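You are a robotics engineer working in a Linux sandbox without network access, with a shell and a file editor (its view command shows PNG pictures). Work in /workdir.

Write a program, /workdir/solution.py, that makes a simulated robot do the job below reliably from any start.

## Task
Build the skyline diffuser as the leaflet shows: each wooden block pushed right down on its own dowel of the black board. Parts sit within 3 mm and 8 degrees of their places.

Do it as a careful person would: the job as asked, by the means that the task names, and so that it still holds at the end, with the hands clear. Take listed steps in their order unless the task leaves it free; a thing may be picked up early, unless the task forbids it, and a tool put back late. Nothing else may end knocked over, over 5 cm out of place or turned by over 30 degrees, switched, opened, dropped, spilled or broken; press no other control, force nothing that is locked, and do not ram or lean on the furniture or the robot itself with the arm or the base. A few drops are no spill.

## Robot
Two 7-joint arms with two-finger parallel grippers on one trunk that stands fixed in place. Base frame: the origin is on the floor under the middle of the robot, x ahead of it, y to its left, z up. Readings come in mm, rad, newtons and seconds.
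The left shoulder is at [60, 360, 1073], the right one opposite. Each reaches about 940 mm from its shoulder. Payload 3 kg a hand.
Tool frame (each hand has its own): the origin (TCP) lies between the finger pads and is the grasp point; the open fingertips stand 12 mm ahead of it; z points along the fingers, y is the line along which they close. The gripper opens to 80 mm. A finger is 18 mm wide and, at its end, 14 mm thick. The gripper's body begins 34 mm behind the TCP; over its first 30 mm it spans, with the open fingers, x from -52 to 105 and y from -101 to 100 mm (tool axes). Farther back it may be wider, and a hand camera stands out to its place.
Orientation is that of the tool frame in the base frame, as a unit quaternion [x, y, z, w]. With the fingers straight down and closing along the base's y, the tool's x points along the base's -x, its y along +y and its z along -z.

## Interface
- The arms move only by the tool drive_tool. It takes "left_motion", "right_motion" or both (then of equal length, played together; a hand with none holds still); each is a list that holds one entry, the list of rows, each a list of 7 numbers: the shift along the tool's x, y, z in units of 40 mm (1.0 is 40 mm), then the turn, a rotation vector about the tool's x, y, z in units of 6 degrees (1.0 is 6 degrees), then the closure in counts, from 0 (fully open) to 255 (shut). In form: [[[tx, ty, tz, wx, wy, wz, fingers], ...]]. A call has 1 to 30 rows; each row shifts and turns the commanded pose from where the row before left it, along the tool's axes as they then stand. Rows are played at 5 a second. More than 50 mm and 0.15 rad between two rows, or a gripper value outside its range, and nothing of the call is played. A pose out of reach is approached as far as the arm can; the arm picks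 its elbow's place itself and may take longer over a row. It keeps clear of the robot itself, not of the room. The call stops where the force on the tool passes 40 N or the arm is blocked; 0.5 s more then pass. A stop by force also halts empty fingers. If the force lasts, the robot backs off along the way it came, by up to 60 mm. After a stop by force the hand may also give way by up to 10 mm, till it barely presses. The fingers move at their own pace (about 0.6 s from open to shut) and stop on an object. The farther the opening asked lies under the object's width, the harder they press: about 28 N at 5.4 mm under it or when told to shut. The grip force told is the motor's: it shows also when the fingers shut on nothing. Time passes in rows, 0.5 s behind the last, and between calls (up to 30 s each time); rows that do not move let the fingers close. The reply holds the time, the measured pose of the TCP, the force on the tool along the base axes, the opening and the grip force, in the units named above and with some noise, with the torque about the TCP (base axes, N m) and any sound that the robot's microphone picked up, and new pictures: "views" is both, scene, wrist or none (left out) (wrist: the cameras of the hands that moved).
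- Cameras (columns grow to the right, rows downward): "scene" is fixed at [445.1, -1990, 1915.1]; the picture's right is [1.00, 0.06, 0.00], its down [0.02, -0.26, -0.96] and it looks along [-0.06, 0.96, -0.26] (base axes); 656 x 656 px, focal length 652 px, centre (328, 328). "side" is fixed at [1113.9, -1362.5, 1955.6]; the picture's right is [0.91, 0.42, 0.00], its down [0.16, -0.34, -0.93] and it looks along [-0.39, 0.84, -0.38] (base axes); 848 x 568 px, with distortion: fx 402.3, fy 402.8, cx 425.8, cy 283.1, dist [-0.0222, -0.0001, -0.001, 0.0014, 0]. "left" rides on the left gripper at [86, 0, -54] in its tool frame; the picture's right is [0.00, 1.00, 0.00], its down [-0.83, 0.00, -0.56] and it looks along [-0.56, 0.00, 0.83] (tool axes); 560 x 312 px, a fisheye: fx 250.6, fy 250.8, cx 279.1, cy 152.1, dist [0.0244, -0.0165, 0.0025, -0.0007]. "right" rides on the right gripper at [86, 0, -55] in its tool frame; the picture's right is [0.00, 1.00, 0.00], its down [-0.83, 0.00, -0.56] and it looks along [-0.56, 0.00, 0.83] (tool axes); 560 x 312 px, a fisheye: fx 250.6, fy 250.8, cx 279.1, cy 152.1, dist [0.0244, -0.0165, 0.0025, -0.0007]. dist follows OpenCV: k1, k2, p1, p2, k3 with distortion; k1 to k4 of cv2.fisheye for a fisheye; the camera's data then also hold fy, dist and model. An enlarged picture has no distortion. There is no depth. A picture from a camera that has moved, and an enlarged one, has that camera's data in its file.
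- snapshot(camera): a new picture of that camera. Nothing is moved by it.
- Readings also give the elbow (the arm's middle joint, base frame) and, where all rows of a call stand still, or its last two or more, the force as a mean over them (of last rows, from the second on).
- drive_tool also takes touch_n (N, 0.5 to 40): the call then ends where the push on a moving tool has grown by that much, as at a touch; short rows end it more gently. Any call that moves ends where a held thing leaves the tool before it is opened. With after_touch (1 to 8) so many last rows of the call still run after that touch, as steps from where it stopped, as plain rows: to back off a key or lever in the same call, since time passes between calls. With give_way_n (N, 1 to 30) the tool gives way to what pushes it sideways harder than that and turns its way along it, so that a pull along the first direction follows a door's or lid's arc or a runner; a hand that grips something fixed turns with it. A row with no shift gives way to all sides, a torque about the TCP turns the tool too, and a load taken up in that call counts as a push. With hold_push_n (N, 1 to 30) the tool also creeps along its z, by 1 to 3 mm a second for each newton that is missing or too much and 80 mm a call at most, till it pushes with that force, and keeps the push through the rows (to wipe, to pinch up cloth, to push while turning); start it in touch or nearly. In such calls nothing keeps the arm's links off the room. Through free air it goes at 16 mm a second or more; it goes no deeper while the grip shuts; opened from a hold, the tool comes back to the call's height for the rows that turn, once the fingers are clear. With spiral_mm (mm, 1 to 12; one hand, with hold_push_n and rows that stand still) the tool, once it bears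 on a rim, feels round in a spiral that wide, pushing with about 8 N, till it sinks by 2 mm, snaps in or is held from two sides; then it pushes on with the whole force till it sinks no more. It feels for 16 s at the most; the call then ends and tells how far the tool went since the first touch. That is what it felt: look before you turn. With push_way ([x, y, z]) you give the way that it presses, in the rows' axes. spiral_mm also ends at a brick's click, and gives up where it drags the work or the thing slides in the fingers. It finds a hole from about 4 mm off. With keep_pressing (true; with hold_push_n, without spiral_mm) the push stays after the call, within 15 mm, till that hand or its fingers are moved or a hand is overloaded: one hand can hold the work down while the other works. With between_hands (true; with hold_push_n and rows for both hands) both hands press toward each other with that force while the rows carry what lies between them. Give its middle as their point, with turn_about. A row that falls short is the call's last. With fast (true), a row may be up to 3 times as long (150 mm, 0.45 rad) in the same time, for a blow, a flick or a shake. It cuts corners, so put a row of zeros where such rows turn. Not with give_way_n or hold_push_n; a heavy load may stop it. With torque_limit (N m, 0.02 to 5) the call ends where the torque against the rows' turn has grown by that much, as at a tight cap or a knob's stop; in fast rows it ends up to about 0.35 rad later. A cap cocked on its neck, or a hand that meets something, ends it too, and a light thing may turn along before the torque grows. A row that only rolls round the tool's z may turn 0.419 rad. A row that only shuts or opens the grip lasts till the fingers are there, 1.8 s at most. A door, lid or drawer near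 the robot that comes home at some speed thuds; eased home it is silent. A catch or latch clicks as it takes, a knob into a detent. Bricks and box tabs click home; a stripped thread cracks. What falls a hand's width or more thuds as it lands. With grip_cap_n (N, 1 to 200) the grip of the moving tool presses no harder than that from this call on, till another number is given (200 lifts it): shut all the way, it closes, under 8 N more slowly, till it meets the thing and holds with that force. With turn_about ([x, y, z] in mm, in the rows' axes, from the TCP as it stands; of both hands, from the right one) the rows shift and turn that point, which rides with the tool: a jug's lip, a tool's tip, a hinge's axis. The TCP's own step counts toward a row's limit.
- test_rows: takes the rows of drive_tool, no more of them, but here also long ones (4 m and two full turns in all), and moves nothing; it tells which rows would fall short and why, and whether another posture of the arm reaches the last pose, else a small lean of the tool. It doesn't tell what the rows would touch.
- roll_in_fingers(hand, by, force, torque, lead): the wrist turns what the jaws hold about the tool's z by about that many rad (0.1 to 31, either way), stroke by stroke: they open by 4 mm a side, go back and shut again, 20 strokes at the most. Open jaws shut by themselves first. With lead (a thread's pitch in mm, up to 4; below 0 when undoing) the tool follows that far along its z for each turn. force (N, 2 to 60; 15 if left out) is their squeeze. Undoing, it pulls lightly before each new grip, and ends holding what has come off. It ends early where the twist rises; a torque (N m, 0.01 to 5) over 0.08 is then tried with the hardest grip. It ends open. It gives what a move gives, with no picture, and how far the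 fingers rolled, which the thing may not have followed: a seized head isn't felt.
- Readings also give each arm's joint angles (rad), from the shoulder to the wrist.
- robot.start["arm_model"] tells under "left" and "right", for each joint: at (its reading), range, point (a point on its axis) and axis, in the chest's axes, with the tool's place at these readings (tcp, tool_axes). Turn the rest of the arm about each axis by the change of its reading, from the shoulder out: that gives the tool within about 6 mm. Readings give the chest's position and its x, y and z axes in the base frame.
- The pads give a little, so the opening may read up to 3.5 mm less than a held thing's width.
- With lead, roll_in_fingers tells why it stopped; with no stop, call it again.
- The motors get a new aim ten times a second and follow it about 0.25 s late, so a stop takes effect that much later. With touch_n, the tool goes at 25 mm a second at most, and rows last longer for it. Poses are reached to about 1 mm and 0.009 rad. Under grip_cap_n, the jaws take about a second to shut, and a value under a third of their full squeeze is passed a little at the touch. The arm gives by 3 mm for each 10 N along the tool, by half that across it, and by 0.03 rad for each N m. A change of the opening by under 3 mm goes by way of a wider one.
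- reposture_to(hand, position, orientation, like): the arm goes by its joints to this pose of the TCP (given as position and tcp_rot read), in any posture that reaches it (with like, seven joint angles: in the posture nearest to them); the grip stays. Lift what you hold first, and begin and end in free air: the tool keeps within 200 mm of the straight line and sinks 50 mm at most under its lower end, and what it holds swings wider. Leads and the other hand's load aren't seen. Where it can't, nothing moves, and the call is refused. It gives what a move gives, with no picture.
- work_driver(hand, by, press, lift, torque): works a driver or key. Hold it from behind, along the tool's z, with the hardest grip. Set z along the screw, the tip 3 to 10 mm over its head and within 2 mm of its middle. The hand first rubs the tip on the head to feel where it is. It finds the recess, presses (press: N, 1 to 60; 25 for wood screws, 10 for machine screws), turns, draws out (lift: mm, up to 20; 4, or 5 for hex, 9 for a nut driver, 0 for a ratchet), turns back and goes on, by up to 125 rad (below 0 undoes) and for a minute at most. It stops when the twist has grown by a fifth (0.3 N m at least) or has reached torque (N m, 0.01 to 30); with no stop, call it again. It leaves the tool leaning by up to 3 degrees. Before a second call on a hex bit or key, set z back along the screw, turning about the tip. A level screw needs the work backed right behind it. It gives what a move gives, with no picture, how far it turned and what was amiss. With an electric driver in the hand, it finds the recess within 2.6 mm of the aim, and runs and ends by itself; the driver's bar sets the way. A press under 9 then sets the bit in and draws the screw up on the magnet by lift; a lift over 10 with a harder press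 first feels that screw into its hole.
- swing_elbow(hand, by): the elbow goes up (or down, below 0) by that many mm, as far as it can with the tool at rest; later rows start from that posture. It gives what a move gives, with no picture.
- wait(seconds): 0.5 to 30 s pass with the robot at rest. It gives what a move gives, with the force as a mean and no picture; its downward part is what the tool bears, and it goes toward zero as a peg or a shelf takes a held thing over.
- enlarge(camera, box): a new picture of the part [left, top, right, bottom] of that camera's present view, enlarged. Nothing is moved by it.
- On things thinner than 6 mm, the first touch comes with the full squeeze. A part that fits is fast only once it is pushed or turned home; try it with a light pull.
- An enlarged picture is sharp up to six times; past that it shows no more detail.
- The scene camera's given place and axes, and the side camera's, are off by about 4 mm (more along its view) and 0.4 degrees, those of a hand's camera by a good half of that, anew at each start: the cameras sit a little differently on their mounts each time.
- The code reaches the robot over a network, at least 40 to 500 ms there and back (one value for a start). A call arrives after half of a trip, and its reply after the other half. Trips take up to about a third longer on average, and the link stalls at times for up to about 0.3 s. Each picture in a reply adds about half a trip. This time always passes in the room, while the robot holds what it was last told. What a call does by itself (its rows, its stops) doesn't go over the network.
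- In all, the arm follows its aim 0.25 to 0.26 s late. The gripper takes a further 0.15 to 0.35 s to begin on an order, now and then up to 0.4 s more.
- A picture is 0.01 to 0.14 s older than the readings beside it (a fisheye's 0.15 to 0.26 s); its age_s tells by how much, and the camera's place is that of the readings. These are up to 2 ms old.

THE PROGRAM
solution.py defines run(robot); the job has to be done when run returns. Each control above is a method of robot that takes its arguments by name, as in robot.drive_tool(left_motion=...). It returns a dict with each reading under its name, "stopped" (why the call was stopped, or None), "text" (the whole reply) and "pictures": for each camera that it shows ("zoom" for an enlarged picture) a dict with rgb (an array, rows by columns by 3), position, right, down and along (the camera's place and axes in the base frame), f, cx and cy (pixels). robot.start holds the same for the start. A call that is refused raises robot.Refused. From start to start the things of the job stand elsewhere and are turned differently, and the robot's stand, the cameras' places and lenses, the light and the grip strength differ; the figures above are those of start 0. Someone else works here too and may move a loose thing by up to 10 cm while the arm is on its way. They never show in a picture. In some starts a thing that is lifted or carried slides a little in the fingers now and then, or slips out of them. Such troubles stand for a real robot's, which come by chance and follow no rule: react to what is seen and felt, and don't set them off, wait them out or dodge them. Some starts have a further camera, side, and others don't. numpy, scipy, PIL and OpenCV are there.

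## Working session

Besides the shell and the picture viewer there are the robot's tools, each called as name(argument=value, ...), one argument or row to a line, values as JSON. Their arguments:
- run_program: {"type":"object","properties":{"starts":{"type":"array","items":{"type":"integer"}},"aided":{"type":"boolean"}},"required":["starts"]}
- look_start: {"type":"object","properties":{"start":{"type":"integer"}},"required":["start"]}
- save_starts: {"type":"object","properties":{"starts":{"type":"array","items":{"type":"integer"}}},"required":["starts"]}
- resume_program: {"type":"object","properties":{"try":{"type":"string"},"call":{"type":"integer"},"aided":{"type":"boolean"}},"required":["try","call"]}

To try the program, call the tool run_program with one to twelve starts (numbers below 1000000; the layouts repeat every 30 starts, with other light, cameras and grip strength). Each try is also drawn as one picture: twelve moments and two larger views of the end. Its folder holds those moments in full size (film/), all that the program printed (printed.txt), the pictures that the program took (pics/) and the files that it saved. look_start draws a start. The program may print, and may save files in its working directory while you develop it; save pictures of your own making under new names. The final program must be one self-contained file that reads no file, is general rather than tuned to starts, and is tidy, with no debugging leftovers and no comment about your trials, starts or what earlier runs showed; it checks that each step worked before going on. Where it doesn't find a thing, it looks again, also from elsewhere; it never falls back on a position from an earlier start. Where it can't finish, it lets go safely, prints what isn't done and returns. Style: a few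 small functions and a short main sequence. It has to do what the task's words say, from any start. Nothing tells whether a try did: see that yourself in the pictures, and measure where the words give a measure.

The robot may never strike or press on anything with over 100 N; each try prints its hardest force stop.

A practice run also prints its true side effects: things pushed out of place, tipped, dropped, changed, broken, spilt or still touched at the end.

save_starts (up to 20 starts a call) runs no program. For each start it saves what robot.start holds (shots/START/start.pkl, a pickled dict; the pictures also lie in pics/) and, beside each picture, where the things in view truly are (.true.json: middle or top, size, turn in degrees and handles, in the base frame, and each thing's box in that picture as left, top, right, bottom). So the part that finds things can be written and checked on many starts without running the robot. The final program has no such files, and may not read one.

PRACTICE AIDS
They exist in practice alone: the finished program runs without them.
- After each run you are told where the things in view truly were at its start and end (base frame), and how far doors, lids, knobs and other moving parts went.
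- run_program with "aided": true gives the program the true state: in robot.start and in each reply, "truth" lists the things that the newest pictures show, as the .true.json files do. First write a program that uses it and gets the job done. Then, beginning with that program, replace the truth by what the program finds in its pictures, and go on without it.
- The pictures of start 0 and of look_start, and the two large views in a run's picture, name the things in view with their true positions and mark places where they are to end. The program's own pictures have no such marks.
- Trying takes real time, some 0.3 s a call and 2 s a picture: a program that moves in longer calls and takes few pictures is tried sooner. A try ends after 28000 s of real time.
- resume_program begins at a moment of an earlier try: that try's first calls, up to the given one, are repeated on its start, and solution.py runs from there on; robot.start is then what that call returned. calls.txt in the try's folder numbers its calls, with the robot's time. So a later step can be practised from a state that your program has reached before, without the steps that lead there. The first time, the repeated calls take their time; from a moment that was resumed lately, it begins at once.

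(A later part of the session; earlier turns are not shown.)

```bash
cd /workdir && cat src/e_job.py src/z_dev.py mk.sh
```

```text
# ---------------------------------------------------------------- the work

# Where the left hand looks from, as x, y, yaw and lean; the right hand's places are their mirror images.
FIRST_LOOKS = [(735, 90, 0, -5), (735, 290, 0, -5), (735, 490, 0, -5)]
MORE_LOOKS = [(760, 520, -75, 0), (760, 200, -75, 0), (740, 120, 60, 0), (740, 400, 60, 0)]
CLEARANCE = 16


class Job:
    def __init__(self, robot):
        self.arms = [Arm(robot, side) for side in SIDES]
        self.table = Table()
        self.calibrated = False
        self.origin = None  # where the block in hand came from
        self.setbacks = 0  # mishaps since a block was last seated

    # ------------------------------------------------------------ getting about

    def park(self, arm):
        home = pointing_down((500, 380 * SIDES[arm.side], TABLE + 300))
        if norm((arm.aim - home)[:3, 3]) > 20:
            arm.move(arm.rise(TABLE + 220), home)

    def take_turn(self, arm):
        """Get the other arm out of this one's way."""
        for other in self.arms:
            if other is not arm:
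                self.park(other)

    def clear_height(self, arm, start, end):
        """How high the tool has to go between two poses: with a load as low as is safe, else over everything."""
        poses = [start] + arm.between(start, end, 25)
        moving, fixed = [box for pose in poses for box in arm.boxes(at_height(pose, 0))], FURNITURE[:1] + self.table.boxes()
        bottoms, tops = [box.corners()[:, 2].min() for box in moving], [box.corners()[:, 2].max() for box in fixed]
        near = gaps(moving, [box.column() for box in fixed]) < (CLEARANCE if arm.load else np.inf)
        return np.subtract.outer(tops, bottoms).T[near].max() + CLEARANCE

    def retreat(self, arm):
        arm.move(arm.rise(self.clear_height(arm, arm.aim, arm.aim)), step=25)

    def travel(self, arm, tool):
        """Go up as far as needed, and across to above this tool pose."""
        height = max(self.clear_height(arm, arm.aim, tool), tool[2, 3] + 20)
        arm.move(arm.rise(height), at_height(tool, max(height, arm.aim[2, 3])), at_height(tool, height), step=30)

    def let_go(self, arm, opening):
        arm.open(opening)
        self.retreat(arm)

    # ------------------------------------------------------------ getting ready

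    def look_around(self, stands):
        views = []
        for arm in self.arms:
            self.take_turn(arm)
            arm.open(80)
            side = SIDES[arm.side]
            for x, y, yaw, lean in stands:
                arm.move(arm.rise(TABLE + 220), pointing_down((x, y * side, TABLE + 330), yaw * side, lean))
                views.append(arm.look())
        return views

    def survey(self):
        """Find the board and the blocks on the table; after a setback, from more sides."""
        self.table.views = self.look_around(FIRST_LOOKS + MORE_LOOKS * (self.setbacks > 1))
        self.table.find_board()
        self.table.find_resting_blocks()

    def look_closer(self):
        """Seek the blocks that are still missing, and inspect those that lie or have turned up anew."""
        table = self.table
        if any(map(table.missing, HEIGHT)):
            table.views += self.look_around(MORE_LOOKS * (self.setbacks <= 1))
            table.find_resting_blocks()
            table.find_other_blocks()
        for block in [block for block in table.loose if not block.sure and (self.setbacks or not block.stands)]:
            self.inspect(block)
        for block in table.loose:
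            block.sure = True

    def inspect(self, block):
        place, views = block.pose[:3, 3], []
        arm = min(self.arms, key=lambda arm: norm(arm.shoulder - place))
        self.take_turn(arm)
        for yaw in (-75, 0, 75):
            tool = pointing_down((0, 0, 0), heading(place - arm.shoulder) + yaw, 10)
            tool = arm.within_reach(shifted(tool, place - apply(tool @ arm.camera.place, (0, 0, 300))))
            tool = at_height(tool, max(tool[2, 3], self.table.skyline() + 40))
            arm.move(arm.rise(tool[2, 3]), tool)
            views.append(arm.look(80))
        self.table.examine(views, block)

    def draw_board_near(self):
        """Slide the board toward the robot by its near rail, since the far dowels are out of reach."""
        table, board = self.table, self.table.board
        ahead = [b for b in table.loose if abs(b.pose[1, 3] - board[1, 3]) < 150 and b.pose[0, 3] < board[0, 3]]
        way = max([BOARD_X] + [block.pose[0, 3] + 170 for block in ahead]) - board[0, 3]
        arm = self.arms[0 if board[1, 3] > 0 else 1]
        facing = min((board @ turn for turn in QUARTER_TURNS), key=lambda pose: abs(heading(pose[:3, 0])))
        grip = facing @ pointing_down((-(BOARD_HALF + RAIL_INSIDE) / 2, 0, FLOOR + 13), -90 * SIDES[arm.side])
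        if way > -25 or gaps(hand_boxes(grip, 34), FURNITURE + [b.box for b in table.blocks()]).min() < 3:
            return False
        self.take_turn(arm)
        arm.open(34)
        self.travel(arm, grip)
        if arm.feel_down(shifted(grip, (0, 0, 15))) > 4 or arm.feel_down(grip, 5, 4, 3) > 4:
            raise Mishap("the hand met something at the board's rail")
        arm.move(shifted(arm.aim, (0, 0, 1.5)))
        arm.shut(grip_cap_n=6)
        arm.shut(grip_cap_n=200)
        if not 12 < arm.opening < 20:
            raise Mishap("the board's rail was missed")
        arm.go(shifted(arm.aim, (way, 0, 0)), step=12)
        table.board = shifted(board, ((arm.pose - grip)[0, 3], 0, 0))
        self.let_go(arm, 34)
        return True

    def calibrate(self, arm):
        """Find how the camera really sits on the hand, from pictures of the board from several sides."""
        table, views = self.table, []
        self.take_turn(arm)
        arm.open(80)
        for yaw, lean, back, z in ((-65, 0, 20, 160), (0, 25, 70, 150), (-20, -15, -10, 190), (50, 0, 20, 160)):
            stand = level(table.board[:3, 3], yaw * SIDES[arm.side]) @ pointing_down((-back, 0, z), 0, lean)
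            arm.move(arm.rise(TABLE + 160), arm.within_reach(stand))
            views.append(arm.look(150))
        arm.camera.correction = np.eye(4)
        board, share = fit_board(views, table.board, table.seated, [block.box for block in table.loose],
                                 (6, 5, 4, 3, 2, 1.5, 1, 1, 1), camera_slack=(3, 3, 4, 0.4, 0.4, 0.4))
        if share < 0.7:
            arm.camera.correction = np.eye(4)
            raise Mishap("a camera could not be calibrated on the board")
        table.board = board

    def free_hands(self):
        """Put back what a hand still holds, and get both hands open and clear."""
        for arm in self.arms:
            if arm.load:
                self.set_down(arm, self.origin)
            if arm.fingers == 255:
                arm.open(APPROACH_OPENING)
            arm.go(arm.rise(TABLE + 220), step=25)

    def get_ready(self):
        self.free_hands()
        self.survey()
        if self.draw_board_near() or not self.calibrated:
            for arm in self.arms * (not self.calibrated):
                self.calibrate(arm)
            self.calibrated = True
            self.survey()
        self.look_closer()

    # ------------------------------------------------------------ one block's trip

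    def choose(self, kind):
        """The best trip that the arm can follow; after setbacks, one farther down the list."""
        feasible = []
        for trip in itertools.islice(possible_trips(self.arms, self.table, kind), 60):
            self.take_turn(trip.arm)
            over_pick, over_put = at_height(trip.pick, TABLE + 220), at_height(trip.put, TABLE + 220)
            if trip.arm.can_follow(over_pick, trip.pick, over_pick, over_put, trip.put):
                feasible.append(trip)
            if len(feasible) > 2 * max(self.setbacks - 2, 0):
                break
        if not feasible:
            raise Mishap(f"no way was found to handle a {kind} block")
        return feasible[-1]

    def pick(self, trip):
        """Look at the block from close by and grip it."""
        arm, block = trip.arm, trip.block
        block.sure = False
        arm.open(APPROACH_OPENING)
        self.travel(arm, trip.pick)
        view = arm.look()
        if self.table.confirm(view, block) and shows_hole(view, block, 1, self.table.boxes(block, FLOOR)):
            raise Mishap(f"the {block.kind} block is the wrong way up")
        arm.move(at_height(trip.pick, arm.aim[2, 3]))
        if arm.feel_down(trip.pick) > 3:
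            raise Mishap("the hand met something beside the block")
        if not self.table.confirm(arm.look(160), block):
            raise Mishap(f"the {block.kind} block is not between the fingers")
        arm.shut()
        if not 36 < arm.opening < 43:
            raise Mishap(f"the {block.kind} block was not gripped")
        arm.load, self.origin = Block(block.kind, inv(arm.pose) @ block.pose), block.pose
        arm.load.pose[1, 3] = 0
        self.table.loose.remove(block)

    def measure_load(self, arm):
        """Look at how the block now sits in the fingers; returns that picture, and whether it was recognised."""
        view = arm.look(160)
        pose, share = held_pose(view, arm.load)
        if share > 0.6:
            arm.load.pose = pose
        return view, share > 0.6

    def set_down(self, arm, goal):
        """Put the held block on the table in this pose, and let go."""
        self.travel(arm, goal @ inv(arm.load.pose))
        self.measure_load(arm)
        tool = goal @ inv(arm.load.pose)
        self.travel(arm, tool)
        if arm.feel_down(shifted(tool, (0, 0, 12))) > 5:
            raise Mishap("the block met something on its way down")
        arm.feel_down(tool, 15, 4, 3)
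        self.table.loose.append(Block(arm.load.kind, shifted(goal, (arm.pose - tool)[:3, 3] * (1, 1, 0))))
        self.let_go(arm, APPROACH_OPENING)

    def aim_at(self, trip):
        """Look at the held block and the board together; returns the tool's pose with the block seated."""
        arm, table = trip.arm, self.table
        before_board = apply(level(table.board[:3, 3], heading(trip.put[:3, 1]) - 90), (-25, 0, 0))
        self.travel(arm, shifted(trip.put, before_board - trip.put[:3, 3]))
        view, recognised = self.measure_load(arm)
        hiders = arm.boxes(view.tool) + [block.box for block in table.loose]
        board, share = fit_board([view], table.board, table.seated, hiders)
        if share < 0.6 or not recognised:
            raise Mishap("the board is not where it was" if recognised else "the block sits askew in the fingers")
        table.board = board
        tools = [seated_block(board, trip.cell).pose @ turn @ inv(arm.load.pose) for turn in QUARTER_TURNS]
        tool = min(tools, key=lambda tool: norm(turn_between(tool, trip.put)))
        if gaps(hand_boxes(tool, WIDTH), table.boxes(board_top=RAIL_TOP)).min() < -2 or arm.spare_reach(tool) < 0:
            raise Mishap("the block has slid too far in the fingers")
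        return tool

    def lower(self, arm, tool, cell):
        """Feel the held block down between its neighbours and over its dowel; tells whether it got down."""
        beside = [HEIGHT[CELLS[other]] for other in self.table.seated if np.abs(np.subtract(other, cell)).max() == 1]
        self.travel(arm, tool)
        arm.feel_down(shifted(tool, (0, 0, max([DOWEL_TIP - FLOOR] + beside) + 5)))
        for _ in range(3):
            proud = arm.feel_down(tool, 4, 8, 4)
            if proud < 2.5:
                return True
            arm.move(shifted(tool, (0, 0, proud + 4)))
        return False

    def seat(self, trip):
        """Push the held block right down on its dowel, let go, and see that it is down."""
        arm, cell = trip.arm, trip.cell
        if not any(self.lower(arm, self.aim_at(trip), cell) for _ in range(3)):
            raise Mishap(f"a {trip.block.kind} block would not go on its dowel")
        arm.push_down(15)
        self.table.seated.add(cell)
        self.let_go(arm, RELEASE_OPENING)
        if not self.table.is_seated([arm.look()], cell):
            self.table.seated.remove(cell)
            raise Mishap(f"a {trip.block.kind} block does not look right down")
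        self.setbacks = 0

    def add_block(self, kind):
        """Make trips until one more block of this kind is on the board."""
        for _ in range(12):
            trip = self.choose(kind)
            self.pick(trip)
            if trip.cell:
                return self.seat(trip)
            self.set_down(trip.arm, trip.goal)
        raise Mishap(f"no {kind} block could be brought to its dowel")

    def build(self):
        for kind in HEIGHT:
            while self.table.open_cells(kind):
                self.add_block(kind)
        for arm in self.arms:
            self.park(arm)

    def give_up(self):
        """Lower whatever is still held until it rests, let go, and tell what is left to do."""
        for arm in self.arms:
            if arm.load:
                arm.feel_down(at_height(arm.aim, TABLE), force=4)
            arm.open(APPROACH_OPENING)
            arm.go(arm.rise(TABLE + 260), step=25)
        left = [f"{len(self.table.open_cells(kind))} {kind}" for kind in HEIGHT if self.table.open_cells(kind)]
        print("Not done; blocks that are not on their dowels:", ", ".join(left) or "none")


def run(robot):
    job = Job(robot)
    while job.setbacks < 6:
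        try:
            job.get_ready()
            job.build()
            print("All blocks are down on their dowels.")
            return
        except (Mishap, robot.Refused) as mishap:
            print(f"Looking again, since {mishap}.")
            job.setbacks += 1
    job.give_up()


# ================= development wrapper (not part of the solution) =================
import time as _time, traceback as _tb, pickle as _pk, builtins as _bi
np.set_printoptions(precision=1, suppress=True, linewidth=170)
_LOG = []
def _log(*a): _LOG.append(' '.join(str(x) for x in a))
def _p(T): return f'{np.round(T[:3,3],1)} y{heading(T[:3,0]):.1f} t{np.degrees(np.arccos(np.clip(abs(T[2,2]),-1,1))):.1f}'
_N = dict(calls=0, t=0, pic=0, t0=_time.time())
_VIEWS = []
def _wrap(owner, name, after):
    f = getattr(owner, name) if owner is not None else globals()[name]
    def g(*a, **k):
        r = f(*a, **k); after(r, *a, **k); return r
    if owner is None: globals()[name] = g
    else: setattr(owner, name, g)
class _Robot:
    def __init__(s, r): s.r = r; s.start = r.start; s.Refused = r.Refused
    def __getattr__(s, n):
        f = getattr(s.r, n)
        def g(**k):
            r = f(**k); _N['calls'] += 1; _N['t'] = r.get('t', _N['t'])
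            extra = [l for l in r['text'].split('\n') if not l.startswith(('left_', 'right_', 'chest', 't:', 'left joints', 'right joints', 'stopped in', 'every row', 'stops so', 'truth'))]
            if n == 'drive_tool':
                h = 'left' if 'left_motion' in k else 'right'
                _log(f"   c{_N['calls']} {_N['t']} {h[0]} {r[h+'_position']} F{r[h+'_force']} w{r[h+'_grip_width']} g{r[h+'_gripper_force']}", {a: b for a, b in k.items() if 'motion' not in a and a != 'push_way'} or '', ('STOP ' + r['stopped'][:110].replace('the force on the tool changed by as much as was asked','touch')[:90]) if r['stopped'] else '', extra or '')
            elif n == 'test_rows' and extra: _log(f"   c{_N['calls']} test", extra[0][:200])
            return r
        return g
def _look(v, arm, *a):
    v.n = _N['pic']; _N['pic'] += 1; v.marks = []; _VIEWS.append(v); _log(f"   c{_N['calls']} look #{v.n} {arm.side[0]}")
_wrap(Arm, 'look', _look)
def _overlay(v, things, name):
    im = np.clip((v.rgb / 255) ** .8 * 275, 0, 255).astype('u1')
    for shape, pose, hid in things:
        pts, _ = outline(v, shape, pose, hid)
        for p in v.project(apply(pose, pts))[::2]: cv2.circle(im, tuple(int(x * 16) for x in p), 10, (0, 255, 0), -1, cv2.LINE_AA, 4)
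    cv2.imwrite(f'v{v.n:03d}_{name}.jpg', im[:, :, ::-1])
def _scene(t): return [(b.shape, b.pose, t.boxes(b)) for b in t.loose] + [(board_shape(CELLS.keys() - t.seated), t.board, [b.box for b in t.blocks()])]
def _list(t): return f'{len(t.loose)} + {len(t.seated)} ' + '; '.join(f'{b.kind} {_p(b.pose)}' for b in t.loose)
def _surv(r, t, *a):
    _log('SURVEY board', _p(t.board), _list(t))
    for v in t.views: _overlay(v, _scene(t), 'survey')
_wrap(Table, 'find_resting_blocks', _surv)
_wrap(Table, 'find_other_blocks', _surv)
_wrap(None, 'fit_board', lambda r, views, board, *a, **k: _log('  board', _p(r[0]), 'share %.2f' % r[1], 'moved', (r[0] - board)[:2, 3]))
_wrap(Job, 'calibrate', lambda r, j, arm: _log('CALIB', arm.side, arm.camera.correction[:3, 3], np.round(turn_between(np.eye(4), arm.camera.correction), 2).tolist()))
_wrap(Job, 'choose', lambda t, *a: _log('TRIP', t.arm.side, t.block.kind, _p(t.block.pose), '->', t.cell or _p(t.goal), 'cost %.0f' % t.cost, 'pick', _p(t.pick), 'put', _p(t.put), 'cpu', round(_time.process_time())))
_confirm = Table.confirm
def _conf(t, v, b):
    v.held = ('close', b.kind, b.pose, [(x.pose, x.half) for x in t.boxes(b, FLOOR)]); r = None
    try: r = _confirm(t, v, b); return r
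    finally:
        _log('  close', r, _p(b.pose), 'share %.2f' % fit([v], b.shape, b.pose, (.1,)*6, t.boxes(b, FLOOR), (1,))[1], 'own %.2f plain %.2f' % agreement([v], b, t.boxes(b, FLOOR))); _overlay(v, _scene(t), 'close')
Table.confirm = _conf
def _meas(r, v, load):
    held = load.pose
    _log('  held', r[0][:3, 3], 'change', (r[0] - held)[:3, 3], held[:3,:3] @ turn_between(held, r[0]), 'share %.2f' % r[1]); _overlay(v, [(load.shape, v.tool @ r[0], [])], 'held')
    v.held = ('held', load.kind, held, r[0])
_wrap(None, 'held_pose', _meas)
def _seated(r, t, views, cell):
    _log('  seated?', cell, r)
    if len(views) == 1: views[0].held = ('seat', cell, t.board, set(t.seated)); _overlay(views[0], [(seated_block(t.board, cell).shape, seated_block(t.board, cell).pose, [])], 'seat')
_wrap(Table, 'is_seated', _seated)
def _hole(r, v, b, end, h):
    if r or (r is not None and not b.stands): _log('  hole?', v.n, b.kind, _p(b.pose), end, r)
def _exam(r, t, views, b):
    _log('EXAMINED', b.kind, _p(b.pose), '->', len(t.loose), t.loose and (t.loose[-1].kind, _p(t.loose[-1].pose), t.loose[-1].pose[:3, 2].round(1)))
    for v in views: _overlay(v, _scene(t), 'exam')
_wrap(Table, 'examine', _exam)
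_wrap(None, 'shows_hole', _hole)
_init = Mishap.__init__
def _truth(tag):
    r = _N.get('robot')
    if r is None or 'truth' not in r.start: return None
    th = r.snapshot(camera='scene')['truth']; _N['calls'] += 1
    th = th if isinstance(th, list) else list(th.values())
    bd = [t for t in th if 'board' in t['name']]
    if bd: _N['bd'] = bd[0]
    bd = _N['bd']; B = level((*bd['centre'][:2], TABLE), bd['yaw'] + 90); ok = set(); rest = []; worst = 0
    for t in th:
        k = t['name'].split()[0]
        if k not in HEIGHT: continue
        d, c = min((norm(seated_block(B, c).pose[:3, 3] - t['centre']), c) for c in CELLS if CELLS[c] == k)
        if d < 3 and t['tilt'] < 6 and abs(wrap(t['yaw'] - bd['yaw'], 90)) < 6: ok.add(c); worst = max(worst, d)
        else: rest.append(f"{k} {[int(x) for x in t['centre']]} y{t['yaw']:.0f} t{t['tilt']:.0f}")
    _log(tag, 'TRUE board', bd['centre'][:2], bd['yaw'] + 90, 'seated', len(ok), 'worst %.1f' % worst, '; '.join(rest))
    return len(ok), round(float(worst), 1), round(_time.time() - _N['t0'])
def _mis(s, *a): _init(s, *a); _log('MISHAP', *a); _truth(' ')
Mishap.__init__ = _mis
_run = run
def run(robot):
    t0 = _time.process_time()
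    _N['robot'] = robot; _truth('START')
    try: _run(_Robot(robot))
    except Exception: _log(_tb.format_exc()); print(_tb.format_exc()[-600:])
    finally:
        _log('cpu', round(_time.process_time() - t0)); print('END', _truth('END'))
        open('log.txt', 'w').write('\n'.join(_LOG) + '\n')
        _pk.dump([dict(n=v.n, given=v.given, corr=v.camera.correction, place=v.camera.place, grey=v.camera.grey, held=getattr(v, 'held', None), hand=np.array([norm((v.hand[0].pose - v.hand[3].pose)[:3, 3]) - 14])) for v in _VIEWS], open('views.pkl', 'wb'))
#!/bin/bash
cd /workdir; if [ "$1" = final ]; then cat src/[a-f]_*.py > solution.py; else cat src/[a-f]_*.py src/z_dev.py $1 > solution.py; fi; python3 -c "import solution" && wc -l solution.py
```

```bash
cd /workdir && ./mk.sh
```

```text
1376 solution.py
```

run_program(
  starts=[15,19,21,23,25,11,3,4,6,16,5,7],
  aided=true,
)

```text
start 15: the simulator could not run this start; take another

start 19: the simulator could not run this start; take another

start 21: the simulator could not run this start; take another

start 23: the simulator could not run this start; take another

start 25: the program ran to its end; ended at 966 s after 334 calls; force stops 0; side effects: none; picture: runs/012_start25/film.png
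truly, at the start (base frame, mm): dowel board middle [810.0, 114.0, 760.0], turned -87.0 degrees; cream block middle [773.0, 287.0, 760.0], turned -90.0 degrees; cream block middle [773.0, -67.0, 760.0], turned -90.0 degrees; cream block middle [773.0, 431.0, 760.0], turned -90.0 degrees; cream block middle [773.0, -211.0, 760.0], turned -90.0 degrees; orange block middle [773.0, -139.0, 772.0], turned -90.0 degrees; orange block middle [773.0, 359.0, 772.0], turned -90.0 degrees; orange block middle [773.0, -283.0, 772.0], turned -90.0 degrees; brown block middle [642.0, 512.0, 780.0], turned -25.0 degrees; brown block middle [847.0, 287.0, 785.0], turned -90.0 degrees; brown block middle [847.0, -67.0, 785.0], turned -90.0 degrees; brown block middle [847.0, 431.0, 785.0], turned -90.0 degrees; teal block middle [847.0, -211.0, 797.0], turned -90.0 degrees; teal block middle [847.0, -139.0, 797.0], turned -90.0 degrees; teal block middle [847.0, 359.0, 797.0], turned -90.0 degrees; teal block middle [847.0, -283.0, 797.0], turned -90.0 degrees
truly, at the end (base frame, mm): dowel board middle [666.0, 115.0, 760.0], turned -87.0 degrees; cream block middle [773.0, 289.0, 760.0], turned -87.0 degrees; cream block middle [773.0, -68.0, 760.0], turned -89.0 degrees; cream block middle [631.0, 114.0, 790.0], turned -87.0 degrees; cream block middle [773.0, -211.0, 760.0], turned -90.0 degrees; orange block middle [773.0, -140.0, 772.0], turned -90.0 degrees; orange block middle [773.0, 359.0, 772.0], turned -90.0 degrees; orange block middle [773.0, -283.0, 772.0], turned -90.0 degrees; brown block middle [642.0, 512.0, 780.0], turned -25.0 degrees; brown block middle [847.0, 287.0, 785.0], turned -90.0 degrees; brown block middle [847.0, -67.0, 785.0], turned -90.0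 degrees; brown block middle [847.0, 431.0, 785.0], turned -90.0 degrees; teal block middle [847.0, -211.0, 797.0], turned -90.0 degrees; teal block middle [847.0, -139.0, 797.0], turned -90.0 degrees; teal block middle [847.0, 359.0, 797.0], turned -90.0 degrees; teal block middle [847.0, -283.0, 797.0], turned -90.0 degrees
Looking again, since the board is not where it was.
Looking again, since the board is not where it was.
Looking again, since the board is not where it was.
Looking again, since a block slipped out of the fingers.
Looking again, since the board is not where it was.
Looking again, since the board is not where it was.
Not done; blocks that are not on their dowels: 4 cream, 3 orange, 4 brown, 4 teal
END (0, 0.0, 3157)

start 11: the simulator could not run this start; take another

start 3: the program ran to its end; ended at 1106 s after 330 calls; force stops 0; side effects: none; picture: runs/012_start3/film.png
truly, at the start (base frame, mm): dowel board middle [814.0, 9.0, 760.0], turned -83.0 degrees; cream block middle [773.0, 190.0, 760.0], turned -91.0 degrees; cream block middle [773.0, -167.0, 760.0], turned -90.0 degrees; cream block middle [776.0, 334.0, 760.0], turned -91.0 degrees; cream block middle [773.0, -311.0, 760.0], turned -90.0 degrees; orange block middle [773.0, -239.0, 772.0], turned -90.0 degrees; orange block middle [774.0, 262.0, 772.0], turned -91.0 degrees; orange block middle [773.0, -383.0, 772.0], turned -90.0 degrees; brown block middle [777.0, 406.0, 785.0], turned -91.0 degrees; brown block middle [847.0, 188.0, 785.0], turned -91.0 degrees; brown block middle [847.0, -167.0, 785.0], turned -90.0 degrees; brown block middle [850.0, 332.0, 785.0], turned -91.0 degrees; teal block middle [847.0, -311.0, 797.0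], turned -90.0 degrees; teal block middle [847.0, -239.0, 797.0], turned -90.0 degrees; teal block middle [848.0, 260.0, 797.0], turned -91.0 degrees; teal block middle [847.0, -383.0, 797.0], turned -90.0 degrees
truly, at the end (base frame, mm): dowel board middle [666.0, 9.0, 760.0], turned -83.0 degrees; cream block middle [631.0, 4.0, 790.0], turned -83.0 degrees; cream block middle [771.0, -160.0, 760.0], turned -88.0 degrees; cream block middle [776.0, 334.0, 760.0], turned -91.0 degrees; cream block middle [773.0, -311.0, 760.0], turned -90.0 degrees; orange block middle [773.0, -239.0, 772.0], turned -90.0 degrees; orange block middle [774.0, 262.0, 772.0], turned -91.0 degrees; orange block middle [773.0, -383.0, 772.0], turned -90.0 degrees; brown block middle [777.0, 406.0, 785.0], turned -91.0 degrees; brown block middle [847.0, 188.0, 785.0], turned -91.0 degrees; brown block middle [847.0, -167.0, 785.0], turned -90.0 degrees; brown block middle [850.0, 332.0, 785.0], turned -91.0 degrees; teal block middle [847.0, -311.0, 797.0], turned -90.0 degrees; teal block middle [847.0, -239.0, 797.0], turned -90.0 degrees; teal block middle [848.0, 260.0, 797.0], turned -91.0 degrees; teal block middle [847.0, -383.0, 797.0], turned -90.0 degrees
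Looking again, since a block slipped out of the fingers.
Looking again, since the board is not where it was.
Looking again, since the board is not where it was.
Looking again, since the board is not where it was.
Looking again, since a block slipped out of the fingers.
Looking again, since the board is not where it was.
Not done; blocks that are not on their dowels: 4 cream, 3 orange, 4 brown, 4 teal
END (0, 0.0, 3207)

start 4: the simulator could not run this start; take another

start 6: the simulator could not run this start; take another

start 16: the simulator could not run this start; take another

start 5: the simulator could not run this start; take another

start 7: the simulator could not run this start; take another
```

```bash
cd /workdir; ls runs; free -g; cut -c1-220 runs/012_start25/log.txt | sed -n 1,200p
```

```text
002_start1
004_start0
004_start1
004_start8
005_start0
006_start0
007_start0
008_start0
009_start0
010_start0
010_start15
010_start2
010_start8
011_start15
012_start11
012_start15
012_start16
012_start19
012_start21
012_start23
012_start25
012_start3
012_start4
012_start5
012_start6
012_start7
               total        used        free      shared  buff/cache   available
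Mem:               3           0           3           0           0           3
Swap:              0           0           0
START TRUE board [810.0, 114.0] 3.0 seated 0 worst 0.0 cream [773, 287, 760] y-90 t0; cream [773, -67, 760] y-90 t0; cream [773, 431, 760] y-90 t0; cream [773, -211, 760] y-90 t0; orange [773, -139, 772] y-90 t0; orange 
   c2 0.9 l [466.3, 346.8, 1032.7] F[-0.2, -0.2, -0.5] w80.0 g0.0   
   c3 1.7 r [580.8, -143.7, 1090.1] F[0.0, 0.4, -0.2] w80.1 g0.1   
   c4 4.0 r [501.1, -380.9, 1041.1] F[-0.7, -0.5, -0.1] w80.1 g0.0   
   c5 7.1 l [736.5, 90.0, 1068.9] F[0.2, 0.7, 0.2] w80.0 g0.1   
   c6 look #0 l
   c7 9.2 l [736.0, 289.2, 1068.2] F[0.4, 0.9, 0.4] w80.0 g0.1   
   c8 look #1 l
   c9 11.3 l [735.1, 489.8, 1072.4] F[0.4, 0.4, 0.7] w80.0 g0.0   
   c10 look #2 l
   c11 13.8 l [501.0, 380.5, 1039.0] F[-0.2, 0.2, -0.4] w80.0 g0.0   
   c12 16.8 r [732.0, -88.6, 1068.3] F[-0.8, -1.3, -0.7] w80.1 g0.0   
   c13 look #3 r
   c14 19.1 r [734.1, -290.4, 1070.3] F[-0.5, 0.2, 0.5] w80.1 g0.1   
   c15 look #4 r
   c16 21.3 r [733.7, -489.3, 1068.7] F[-1.4, -0.6, -0.7] w80.1 g0.0   
   c17 look #5 r
  board [812.6 112.6 740. ] y2.8 t0.0 share 0.91 moved [0.6 0.6]
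SURVEY board [812.6 112.6 740. ] y2.8 t0.0 15 + 0 teal [ 848.5 -283.1  798.4] y0.0 t0.8; teal [850.8 356.8 798.8] y0.3 t0.5; teal [ 848.9 -211.   796.7] y0.3 t0.2; teal [ 849.4 -139.   795.8] y90.2 t0.2; brown [848.  -67
   c18 53.7 r [505.0, -382.1, 1041.6] F[0.7, 0.0, -0.2] w80.1 g0.1   
   c19 54.7 r [499.4, -379.2, 1039.2] F[0.5, 1.0, -0.6] w80.1 g0.1   
   c20 56.1 l [501.0, 380.5, 1038.8] F[0.6, -0.1, -0.1] w33.7 g0.1   
   c21 60.7 l [721.0, 107.5, 877.6] F[0.2, -0.1, 0.7] w33.7 g0.0   
   c22 64.9 l [721.1, 107.7, 793.4] F[0.3, -0.8, -0.1] w33.7 g0.1 {'touch_n': 6}  
   c23 66.9 l [720.7, 107.9, 777.3] F[-0.3, -0.4, 0.4] w33.7 g0.0 {'touch_n': 4} STOP stopped in row 7 (left hand): touch; the commanded pose now li 
   c24 67.9 l [720.6, 107.9, 778.2] F[-0.6, 0.3, -0.5] w33.7 g0.0   
   c25 70.4 l [719.1, 107.6, 779.1] F[-6.3, 0.3, 0.7] w16.5 g5.7 {'grip_cap_n': 6}  
   c26 72.1 l [719.1, 107.6, 779.1] F[-7.2, 0.8, 2.1] w16.4 g32.8 {'grip_cap_n': 200}  
   c27 76.0 l [574.8, 109.6, 780.8] F[10.0, 0.7, 2.5] w16.4 g35.0   
   c28 77.7 l [574.9, 109.6, 780.9] F[0.4, -0.3, -0.1] w33.2 g0.0   
   c29 79.3 l [571.0, 106.4, 879.4] F[1.0, -0.3, 0.7] w33.2 g0.1   
   c30 80.8 l [571.0, 106.4, 879.3] F[0.9, 0.0, 0.0] w79.6 g0.0   
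   c31 82.8 l [654.1, 131.1, 897.2] F[-0.3, 0.6, -0.2] w79.6 g0.1   
   c32 look #6 l
   c33 86.5 l [596.9, 113.1, 889.8] F[0.3, 0.7, -0.4] w79.6 g0.1   
   c34 look #7 l
   c35 89.3 l [675.6, 110.5, 931.1] F[-0.1, 0.3, -0.1] w79.6 g0.1   
   c36 look #8 l
   c37 92.6 l [655.2, 98.5, 901.1] F[-0.8, 0.8, -0.2] w79.6 g0.0   
   c38 look #9 l
  board [666.7 114.8 740. ] y2.8 t0.0 share 0.94 moved [0.3 2.2]
CALIB left [ 1.2  0.3 -1.1] [0.49, 0.05, -0.37]
   c39 96.7 l [497.2, 379.7, 1043.9] F[0.1, -0.3, -0.4] w79.6 g0.0   
   c40 100.6 r [656.9, 97.6, 899.7] F[-0.2, -0.2, 0.2] w80.1 g0.1   
   c41 look #10 r
   c42 104.5 r [597.4, 114.5, 889.6] F[0.9, 0.0, 0.1] w80.1 g0.0   
   c43 look #11 r
   c44 107.5 r [633.1, 85.8, 939.4] F[0.1, 0.0, -0.3] w80.1 g0.0   
   c45 look #12 r
   c46 110.8 r [653.2, 131.5, 900.5] F[-0.4, 1.1, 0.4] w80.1 g0.0   
   c47 look #13 r
  board [667.2 116.4 740. ] y3.2 t0.0 share 0.86 moved [0.5 1.6]
CALIB right [-2.3  2.  -2.4] [0.45, 0.49, -0.34]
   c48 115.9 r [500.7, -380.5, 1042.1] F[0.8, -0.4, 0.4] w80.1 g0.0   
   c49 118.9 l [735.9, 92.3, 1065.8] F[0.6, -0.5, -0.3] w79.6 g0.0   
   c50 look #14 l
   c51 121.1 l [737.4, 292.3, 1072.5] F[0.3, 0.3, 0.4] w79.6 g0.1   
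   c52 look #15 l
   c53 123.2 l [737.0, 486.7, 1069.3] F[-0.3, 0.2, -1.0] w79.6 g0.0   
   c54 look #16 l
   c55 125.6 l [498.9, 383.3, 1040.1] F[0.8, -0.4, 0.0] w79.6 g0.0   
   c56 128.6 r [734.9, -87.9, 1069.5] F[-0.2, 0.3, 0.4] w80.1 g0.0   
   c57 look #17 r
   c58 131.4 r [734.5, -291.0, 1068.4] F[-0.7, -0.6, -0.2] w80.1 g0.1   
   c59 look #18 r
   c60 133.5 r [735.8, -489.6, 1070.5] F[-0.1, 0.1, -0.3] w80.1 g0.1   
   c61 look #19 r
  board [666.7 114.3 740. ] y2.8 t0.0 share 0.69 moved [-0.5 -2.1]
  board [666.7 114.3 740. ] y2.8 t0.0 share 0.69 moved [0.7 0.3]
SURVEY board [666.7 114.3 740. ] y2.8 t0.0 15 + 0 teal [ 847.7 -280.6  796.6] y0.6 t0.5; teal [ 847.1 -208.8  796.6] y1.0 t0.5; teal [847.9 358.1 796.5] y0.2 t0.2; teal [ 845.2 -137.3  800.7] y0.4 t0.6; brown [848.2 430.
   c62 160.5 r [499.1, -377.7, 1039.6] F[0.0, -0.2, -0.6] w80.1 g0.0   
TRIP left cream [773.5 286.  759.2] y-0.2 t0.6 -> (2, 1) cost 29 pick [773.4 285.9 772.2] y179.8 t0.6 put [645. 134. 793.] y-177.2 t0.0 cpu 59
   c64 162.0 l [499.5, 382.9, 1039.9] F[0.5, 0.3, 0.4] w49.9 g0.1   
   c65 166.2 l [771.7, 283.1, 878.7] F[-0.3, 0.2, -0.5] w49.9 g0.1   
   c66 look #20 l
  close True [773.6 286.2 759.3] y0.2 t0.6 share 0.97 own 1.00 plain 0.00
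   c67 167.4 l [773.0, 285.3, 879.0] F[0.2, 0.1, 1.0] w49.9 g0.1   
   c68 172.5 l [773.0, 286.7, 772.4] F[0.1, 0.0, 1.2] w49.9 g0.1 {'touch_n': 6}  
   c69 look #21 l
  close True [774.  286.  760.5] y0.3 t0.6 share 1.00 own 0.94 plain 0.00
   c70 174.4 l [773.0, 286.7, 772.4] F[-0.8, -0.1, 0.3] w39.2 g34.7   
   c71 177.4 l [641.8, 114.2, 823.1] F[0.2, 0.1, -0.3] w39.2 g35.1   
   c72 look #22 l
  held [-1.1 -1.  12. ] change [-0.2 -1.   0.1] [ 0.3  0.7 -0.6] share 1.00
  board [666.7 114.3 740. ] y2.8 t0.0 share 0.00 moved [0. 0.]
MISHAP the board is not where it was
  TRUE board [666.0, 115.0] 3.0 seated 0 worst 0.0 cream [642, 115, 811] y-87 t0; cream [773, -67, 760] y-90 t0; cream [773, 431, 760] y-90 t0; cream [773, -211, 760] y-90 t0; orange [773, -139, 772] y-90 t0; orange [773
   c74 180.4 l [772.9, 287.0, 825.7] F[0.4, -0.4, -0.1] w39.2 g35.3   
   c75 look #23 l
  held [-1.1 -1.2 12. ] change [-0.  -0.2 -0.1] [-0.2 -0.6  0.7] share 1.00
   c76 181.9 l [772.2, 287.4, 812.0] F[0.0, 0.6, -1.3] w39.2 g34.8   
   c77 183.8 l [771.8, 286.3, 784.9] F[0.6, 0.9, 0.2] w39.2 g34.8 {'touch_n': 6}  
   c78 185.6 l [772.3, 285.9, 772.6] F[0.0, 0.1, -0.5] w39.2 g34.8 {'touch_n': 4} STOP stopped in row 6 (left hand): touch; the commanded pose now li 
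   c79 186.9 l [772.3, 285.9, 772.5] F[0.1, -0.1, -0.1] w49.7 g0.2   
   c80 188.7 l [772.5, 286.3, 880.7] F[-0.8, -0.2, 0.4] w49.7 g0.0   
   c81 190.2 l [774.4, 285.0, 960.4] F[0.2, 0.0, 0.7] w49.7 g0.2   
   c82 191.8 r [499.2, -379.0, 1039.4] F[-0.1, 0.9, -0.5] w80.1 g0.0   
   c83 193.1 l [774.4, 285.1, 960.2] F[0.5, 0.2, 0.2] w79.7 g0.2   
   c84 195.3 l [736.7, 90.1, 1069.7] F[0.2, -0.4, -0.1] w79.7 g0.1   
   c85 look #24 l
   c86 197.5 l [734.4, 289.7, 1071.9] F[-0.2, 0.1, -0.4] w79.7 g0.0   
   c87 look #25 l
   c88 199.7 l [731.1, 490.1, 1068.3] F[0.3, 0.6, -0.5] w79.7 g0.1   
   c89 look #26 l
   c90 202.2 l [498.0, 378.4, 1037.3] F[0.1, -0.2, -0.2] w79.7 g0.1   
   c91 205.1 r [732.0, -91.5, 1067.8] F[-0.9, -0.3, -0.8] w80.1 g0.1   
   c92 look #27 r
   c93 207.3 r [735.1, -292.2, 1070.9] F[-0.3, 0.3, 0.7] w80.1 g0.1   
   c94 look #28 r
   c95 209.4 r [734.4, -488.4, 1071.1] F[0.2, 1.0, 0.1] w80.1 g0.0   
   c96 look #29 r
  board [666.5 114.1 740. ] y2.8 t0.0 share 0.75 moved [-0.2 -0.2]
  board [666.5 114.1 740. ] y2.8 t0.0 share 0.74 moved [0.5 0.1]
SURVEY board [666.5 114.1 740. ] y2.8 t0.0 15 + 0 teal [ 847.7 -280.6  796.6] y0.6 t0.5; teal [ 847.1 -208.8  796.6] y1.0 t0.5; teal [848.2 358.4 796.5] y0.5 t0.2; teal [ 845.2 -137.3  800.7] y0.4 t0.6; brown [848.2 430.
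   c97 220.7 r [498.9, -380.3, 1037.5] F[-0.1, -0.3, 0.5] w80.1 g0.0   
TRIP left cream [773.5 284.7 760.5] y0.3 t0.6 -> (2, 1) cost 26 pick [773.4 284.7 773.5] y-179.7 t10.6 put [644.7 133.8 793. ] y-177.2 t10.0 cpu 69
   c99 222.2 l [497.9, 378.2, 1037.6] F[-0.6, -0.5, 0.7] w49.6 g0.0   
   c100 226.3 l [775.5, 286.5, 886.2] F[-0.2, 0.6, 0.1] w49.6 g0.2   
   c101 look #30 l
  close True [772.8 285.2 760.5] y0.6 t0.6 share 1.00 own 1.00 plain 0.00
   c102 227.6 l [774.5, 285.6, 886.6] F[0.5, 0.0, 0.6] w49.6 g0.1   
   c103 232.9 l [775.3, 284.5, 772.4] F[0.4, 0.7, -0.6] w49.6 g0.1 {'touch_n': 6}  
   c104 look #31 l
  close True [773.5 285.4 761.2] y1.4 t0.6 share 0.84 own 0.78 plain 0.06
   c105 235.2 l [775.3, 284.4, 772.8] F[-0.6, 0.0, 0.0] w39.6 g34.9   
   c106 238.3 l [641.7, 111.1, 823.5] F[0.0, 0.1, -0.4] w39.6 g34.8   
   c107 look #32 l
  held [ 4.6 -1.1  9.2] change [ 0.8 -1.1 -1.9] [-0.8 -1.9  0.3] share 0.97
  board [666.5 114.1 740. ] y2.8 t0.0 share 0.00 moved [0. 0.]
MISHAP the board is not where it was
  TRUE board [666.0, 115.0] 3.0 seated 0 worst 0.0 cream [639, 111, 811] y-88 t0; cream [773, -67, 760] y-90 t0; cream [773, 431, 760] y-90 t0; cream [773, -211, 760] y-90 t0; orange [773, -139, 772] y-90 t0; orange [773
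   c109 241.3 l [775.3, 286.5, 824.0] F[0.3, 0.8, -0.3] w39.6 g35.1   
   c110 look #33 l
  held [ 4.  -0.9 11.2] change [-0.6  0.2  2. ] [ 1.2  3.  -0.4] share 1.00
   c111 242.9 l [775.2, 287.7, 814.2] F[0.2, 0.2, 0.4] w39.6 g34.7   
   c112 244.8 l [775.4, 286.9, 784.4] F[-0.5, -0.3, -0.8] w39.6 g35.1 {'touch_n': 6}  
   c113 246.5 l [775.4, 285.9, 773.0] F[0.6, -0.4, 0.2] w39.6 g35.3 {'touch_n': 4} STOP stopped in row 6 (left hand): touch; the commanded pose now li 
   c114 247.8 l [775.4, 285.9, 772.9] F[-0.3, 0.0, 0.0] w49.4 g0.0   
   c115 249.6 l [775.1, 285.1, 882.9] F[-0.3, -0.1, -0.1] w49.4 g0.2   
   c116 251.1 l [771.8, 286.2, 958.6] F[0.1, -0.1, 0.0] w49.4 g0.1   
   c117 251.9 r [498.8, -380.3, 1037.6] F[-0.4, 0.0, 0.1] w80.1 g0.1   
   c118 253.3 l [771.8, 286.2, 958.5] F[0.2, 0.2, -0.5] w79.6 g0.0   
   c119 255.8 l [735.2, 89.2, 1073.6] F[0.3, -1.1, 0.7] w79.6 g0.1   
   c120 look #34 l
   c121 258.0 l [734.9, 287.9, 1068.4] F[0.4, -0.7, 0.1] w79.6 g0.1   
   c122 look #35 l
   c123 260.2 l [737.4, 490.2, 1070.2] F[0.1, 0.1, -0.1] w79.6 g0.2   
   c124 look #36 l
   c125 263.3 l [759.1, 521.1, 1068.9] F[-0.3, 0.0, -0.2] w79.6 g0.0   
   c126 look #37 l
   c127 266.2 l [757.4, 200.8, 1065.8] F[0.0, 0.2, -0.2] w79.6 g0.0   
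   c128 267.1 l [760.1, 200.2, 1070.1] F[0.2, 0.0, 0.4] w79.6 g0.0   
   c129 look #38 l
   c130 271.6 l [741.0, 120.5, 1070.6] F[0.6, 0.4, 0.9] w79.6 g0.0   
   c131 look #39 l
   c132 274.4 l [741.5, 400.3, 1072.2] F[0.3, 0.0, 0.2] w79.6 g0.0   
   c133 look #40 l
   c134 277.1 l [498.9, 380.6, 1039.6] F[-0.1, 0.8, -0.4] w79.6 g0.1   
   c135 280.2 r [734.7, -89.9, 1069.5] F[-0.5, -0.1, 0.6] w80.1 g0.2   
   c136 look #41 r
   c137 282.4 r [732.1, -288.6, 1070.6] F[-0.1, 0.1, 0.1] w80.1 g0.1   
   c138 look #42 r
   c139 284.6 r [734.9, -490.7, 1070.0] F[0.2, -0.9, -0.7] w80.1 g0.0   
   c140 look #43 r
   c141 287.7 r [760.6, -520.7, 1071.0] F[0.9, -0.6, -0.5] w80.1 g0.1   
   c142 look #44 r
   c143 291.1 r [759.8, -198.7, 1067.0] F[0.8, 0.1, 0.2] w80.1 g0.0   
   c144 look #45 r
   c145 296.2 r [739.8, -120.6, 1069.8] F[-0.3, -1.0, -0.1] w80.1 g0.0   
   c146 look #46 r
   c147 301.3 r [739.2, -402.0, 1072.5] F[0.5, 0.7, -0.4] w80.1 g0.1   
   c148 look #47 r
  board [666.8 114.3 740. ] y2.8 t0.0 share 0.75 moved [0.3 0.3]
  board [666.7 114.3 740. ] y2.8 t0.0 share 0.75 moved [0.7 0.3]
SURVEY board [666.8 114.3 740. ] y2.8 t0.0 15 + 0 teal [ 847.7 -280.6  796.6] y0.6 t0.5; teal [ 847.1 -208.8  796.6] y1.0 t0.5; teal [848.5 358.5 796.6] y0.9 t0.2; teal [ 845.2 -137.3  800.7] y0.4 t0.6; brown [848.2 430.
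   c149 319.8 r [499.1, -379.2, 1037.7] F[0.3, 0.0, 0.1] w80.1 g0.1   
TRIP left cream [773.7 285.1 761.2] y1.4 t0.6 -> (2, 1) cost 28 pick [773.6 285.1 774.2] y-178.6 t10.6 put [645. 134. 793.] y-177.2 t10.0 cpu 123
   c151 323.2 l [499.1, 380.5, 1039.8] F[-0.5, 0.3, 0.7] w49.8 g0.1   
   c152 328.2 l [772.3, 286.2, 882.3] F[0.1, 0.8, 0.7] w49.8 g0.0   
   c153 look #48 l
  close True [773.3 285.6 761.2] y0.6 t0.6 share 0.94 own 1.00 plain 0.00
   c154 332.0 l [772.5, 286.9, 882.5] F[-0.3, -0.2, 1.3] w49.8 g0.1   
   c155 338.0 l [772.7, 287.4, 774.9] F[0.1, 0.8, -0.4] w49.8 g0.1 {'touch_n': 6}  
   c156 look #49 l
  close True [774.1 285.6 761.1] y0.2 t0.6 share 0.99 own 0.78 plain 0.06
   c157 344.3 l [772.7, 287.4, 775.0] F[-0.3, 0.3, 1.2] w39.4 g35.1   
   c158 348.1 l [643.6, 114.0, 823.3] F[0.0, 0.5, -0.5] w39.4 g34.9   
   c159 look #50 l
  held [ 2.9 -0.9 11.1] change [ 1.7 -0.9 -2.7] [ 0.7 -2.5 -1. ] share 0.97
  board [666.8 114.3 740. ] y2.8 t0.0 share 0.00 moved [0. 0.]
MISHAP the board is not where it was
  TRUE board [666.0, 115.0] 3.0 seated 0 worst 0.0 cream [644, 114, 808] y-87 t1; cream [773, -67, 760] y-90 t0; cream [773, 431, 760] y-90 t0; cream [773, -211, 760] y-90 t0; orange [773, -139, 772] y-90 t0; orange [773
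   c161 354.6 l [773.6, 286.5, 827.5] F[0.2, -0.5, -0.3] w39.4 g35.0   
   c162 look #51 l
  held [ 2.  -1.3 14.1] change [-0.9 -0.4  3. ] [-0.5  3.2  0.6] share 1.00
   c163 358.4 l [773.2, 287.4, 814.8] F[0.9, 0.5, 0.6] w39.4 g35.4   
   c164 361.0 l [773.3, 287.8, 788.0] F[0.3, -0.8, -1.8] w39.4 g34.6 {'touch_n': 6}  
   c165 363.7 l [773.8, 286.7, 775.4] F[0.4, 0.1, 0.7] w39.4 g35.3 {'touch_n': 4} STOP stopped in row 7 (left hand): touch; the commanded pose now li 
   c166 366.0 l [772.6, 287.0, 775.4] F[1.3, -0.1, -0.4] w49.3 g0.0   
   c167 368.6 l [772.4, 285.1, 884.6] F[0.1, 1.3, 1.8] w49.3 g0.0   
```

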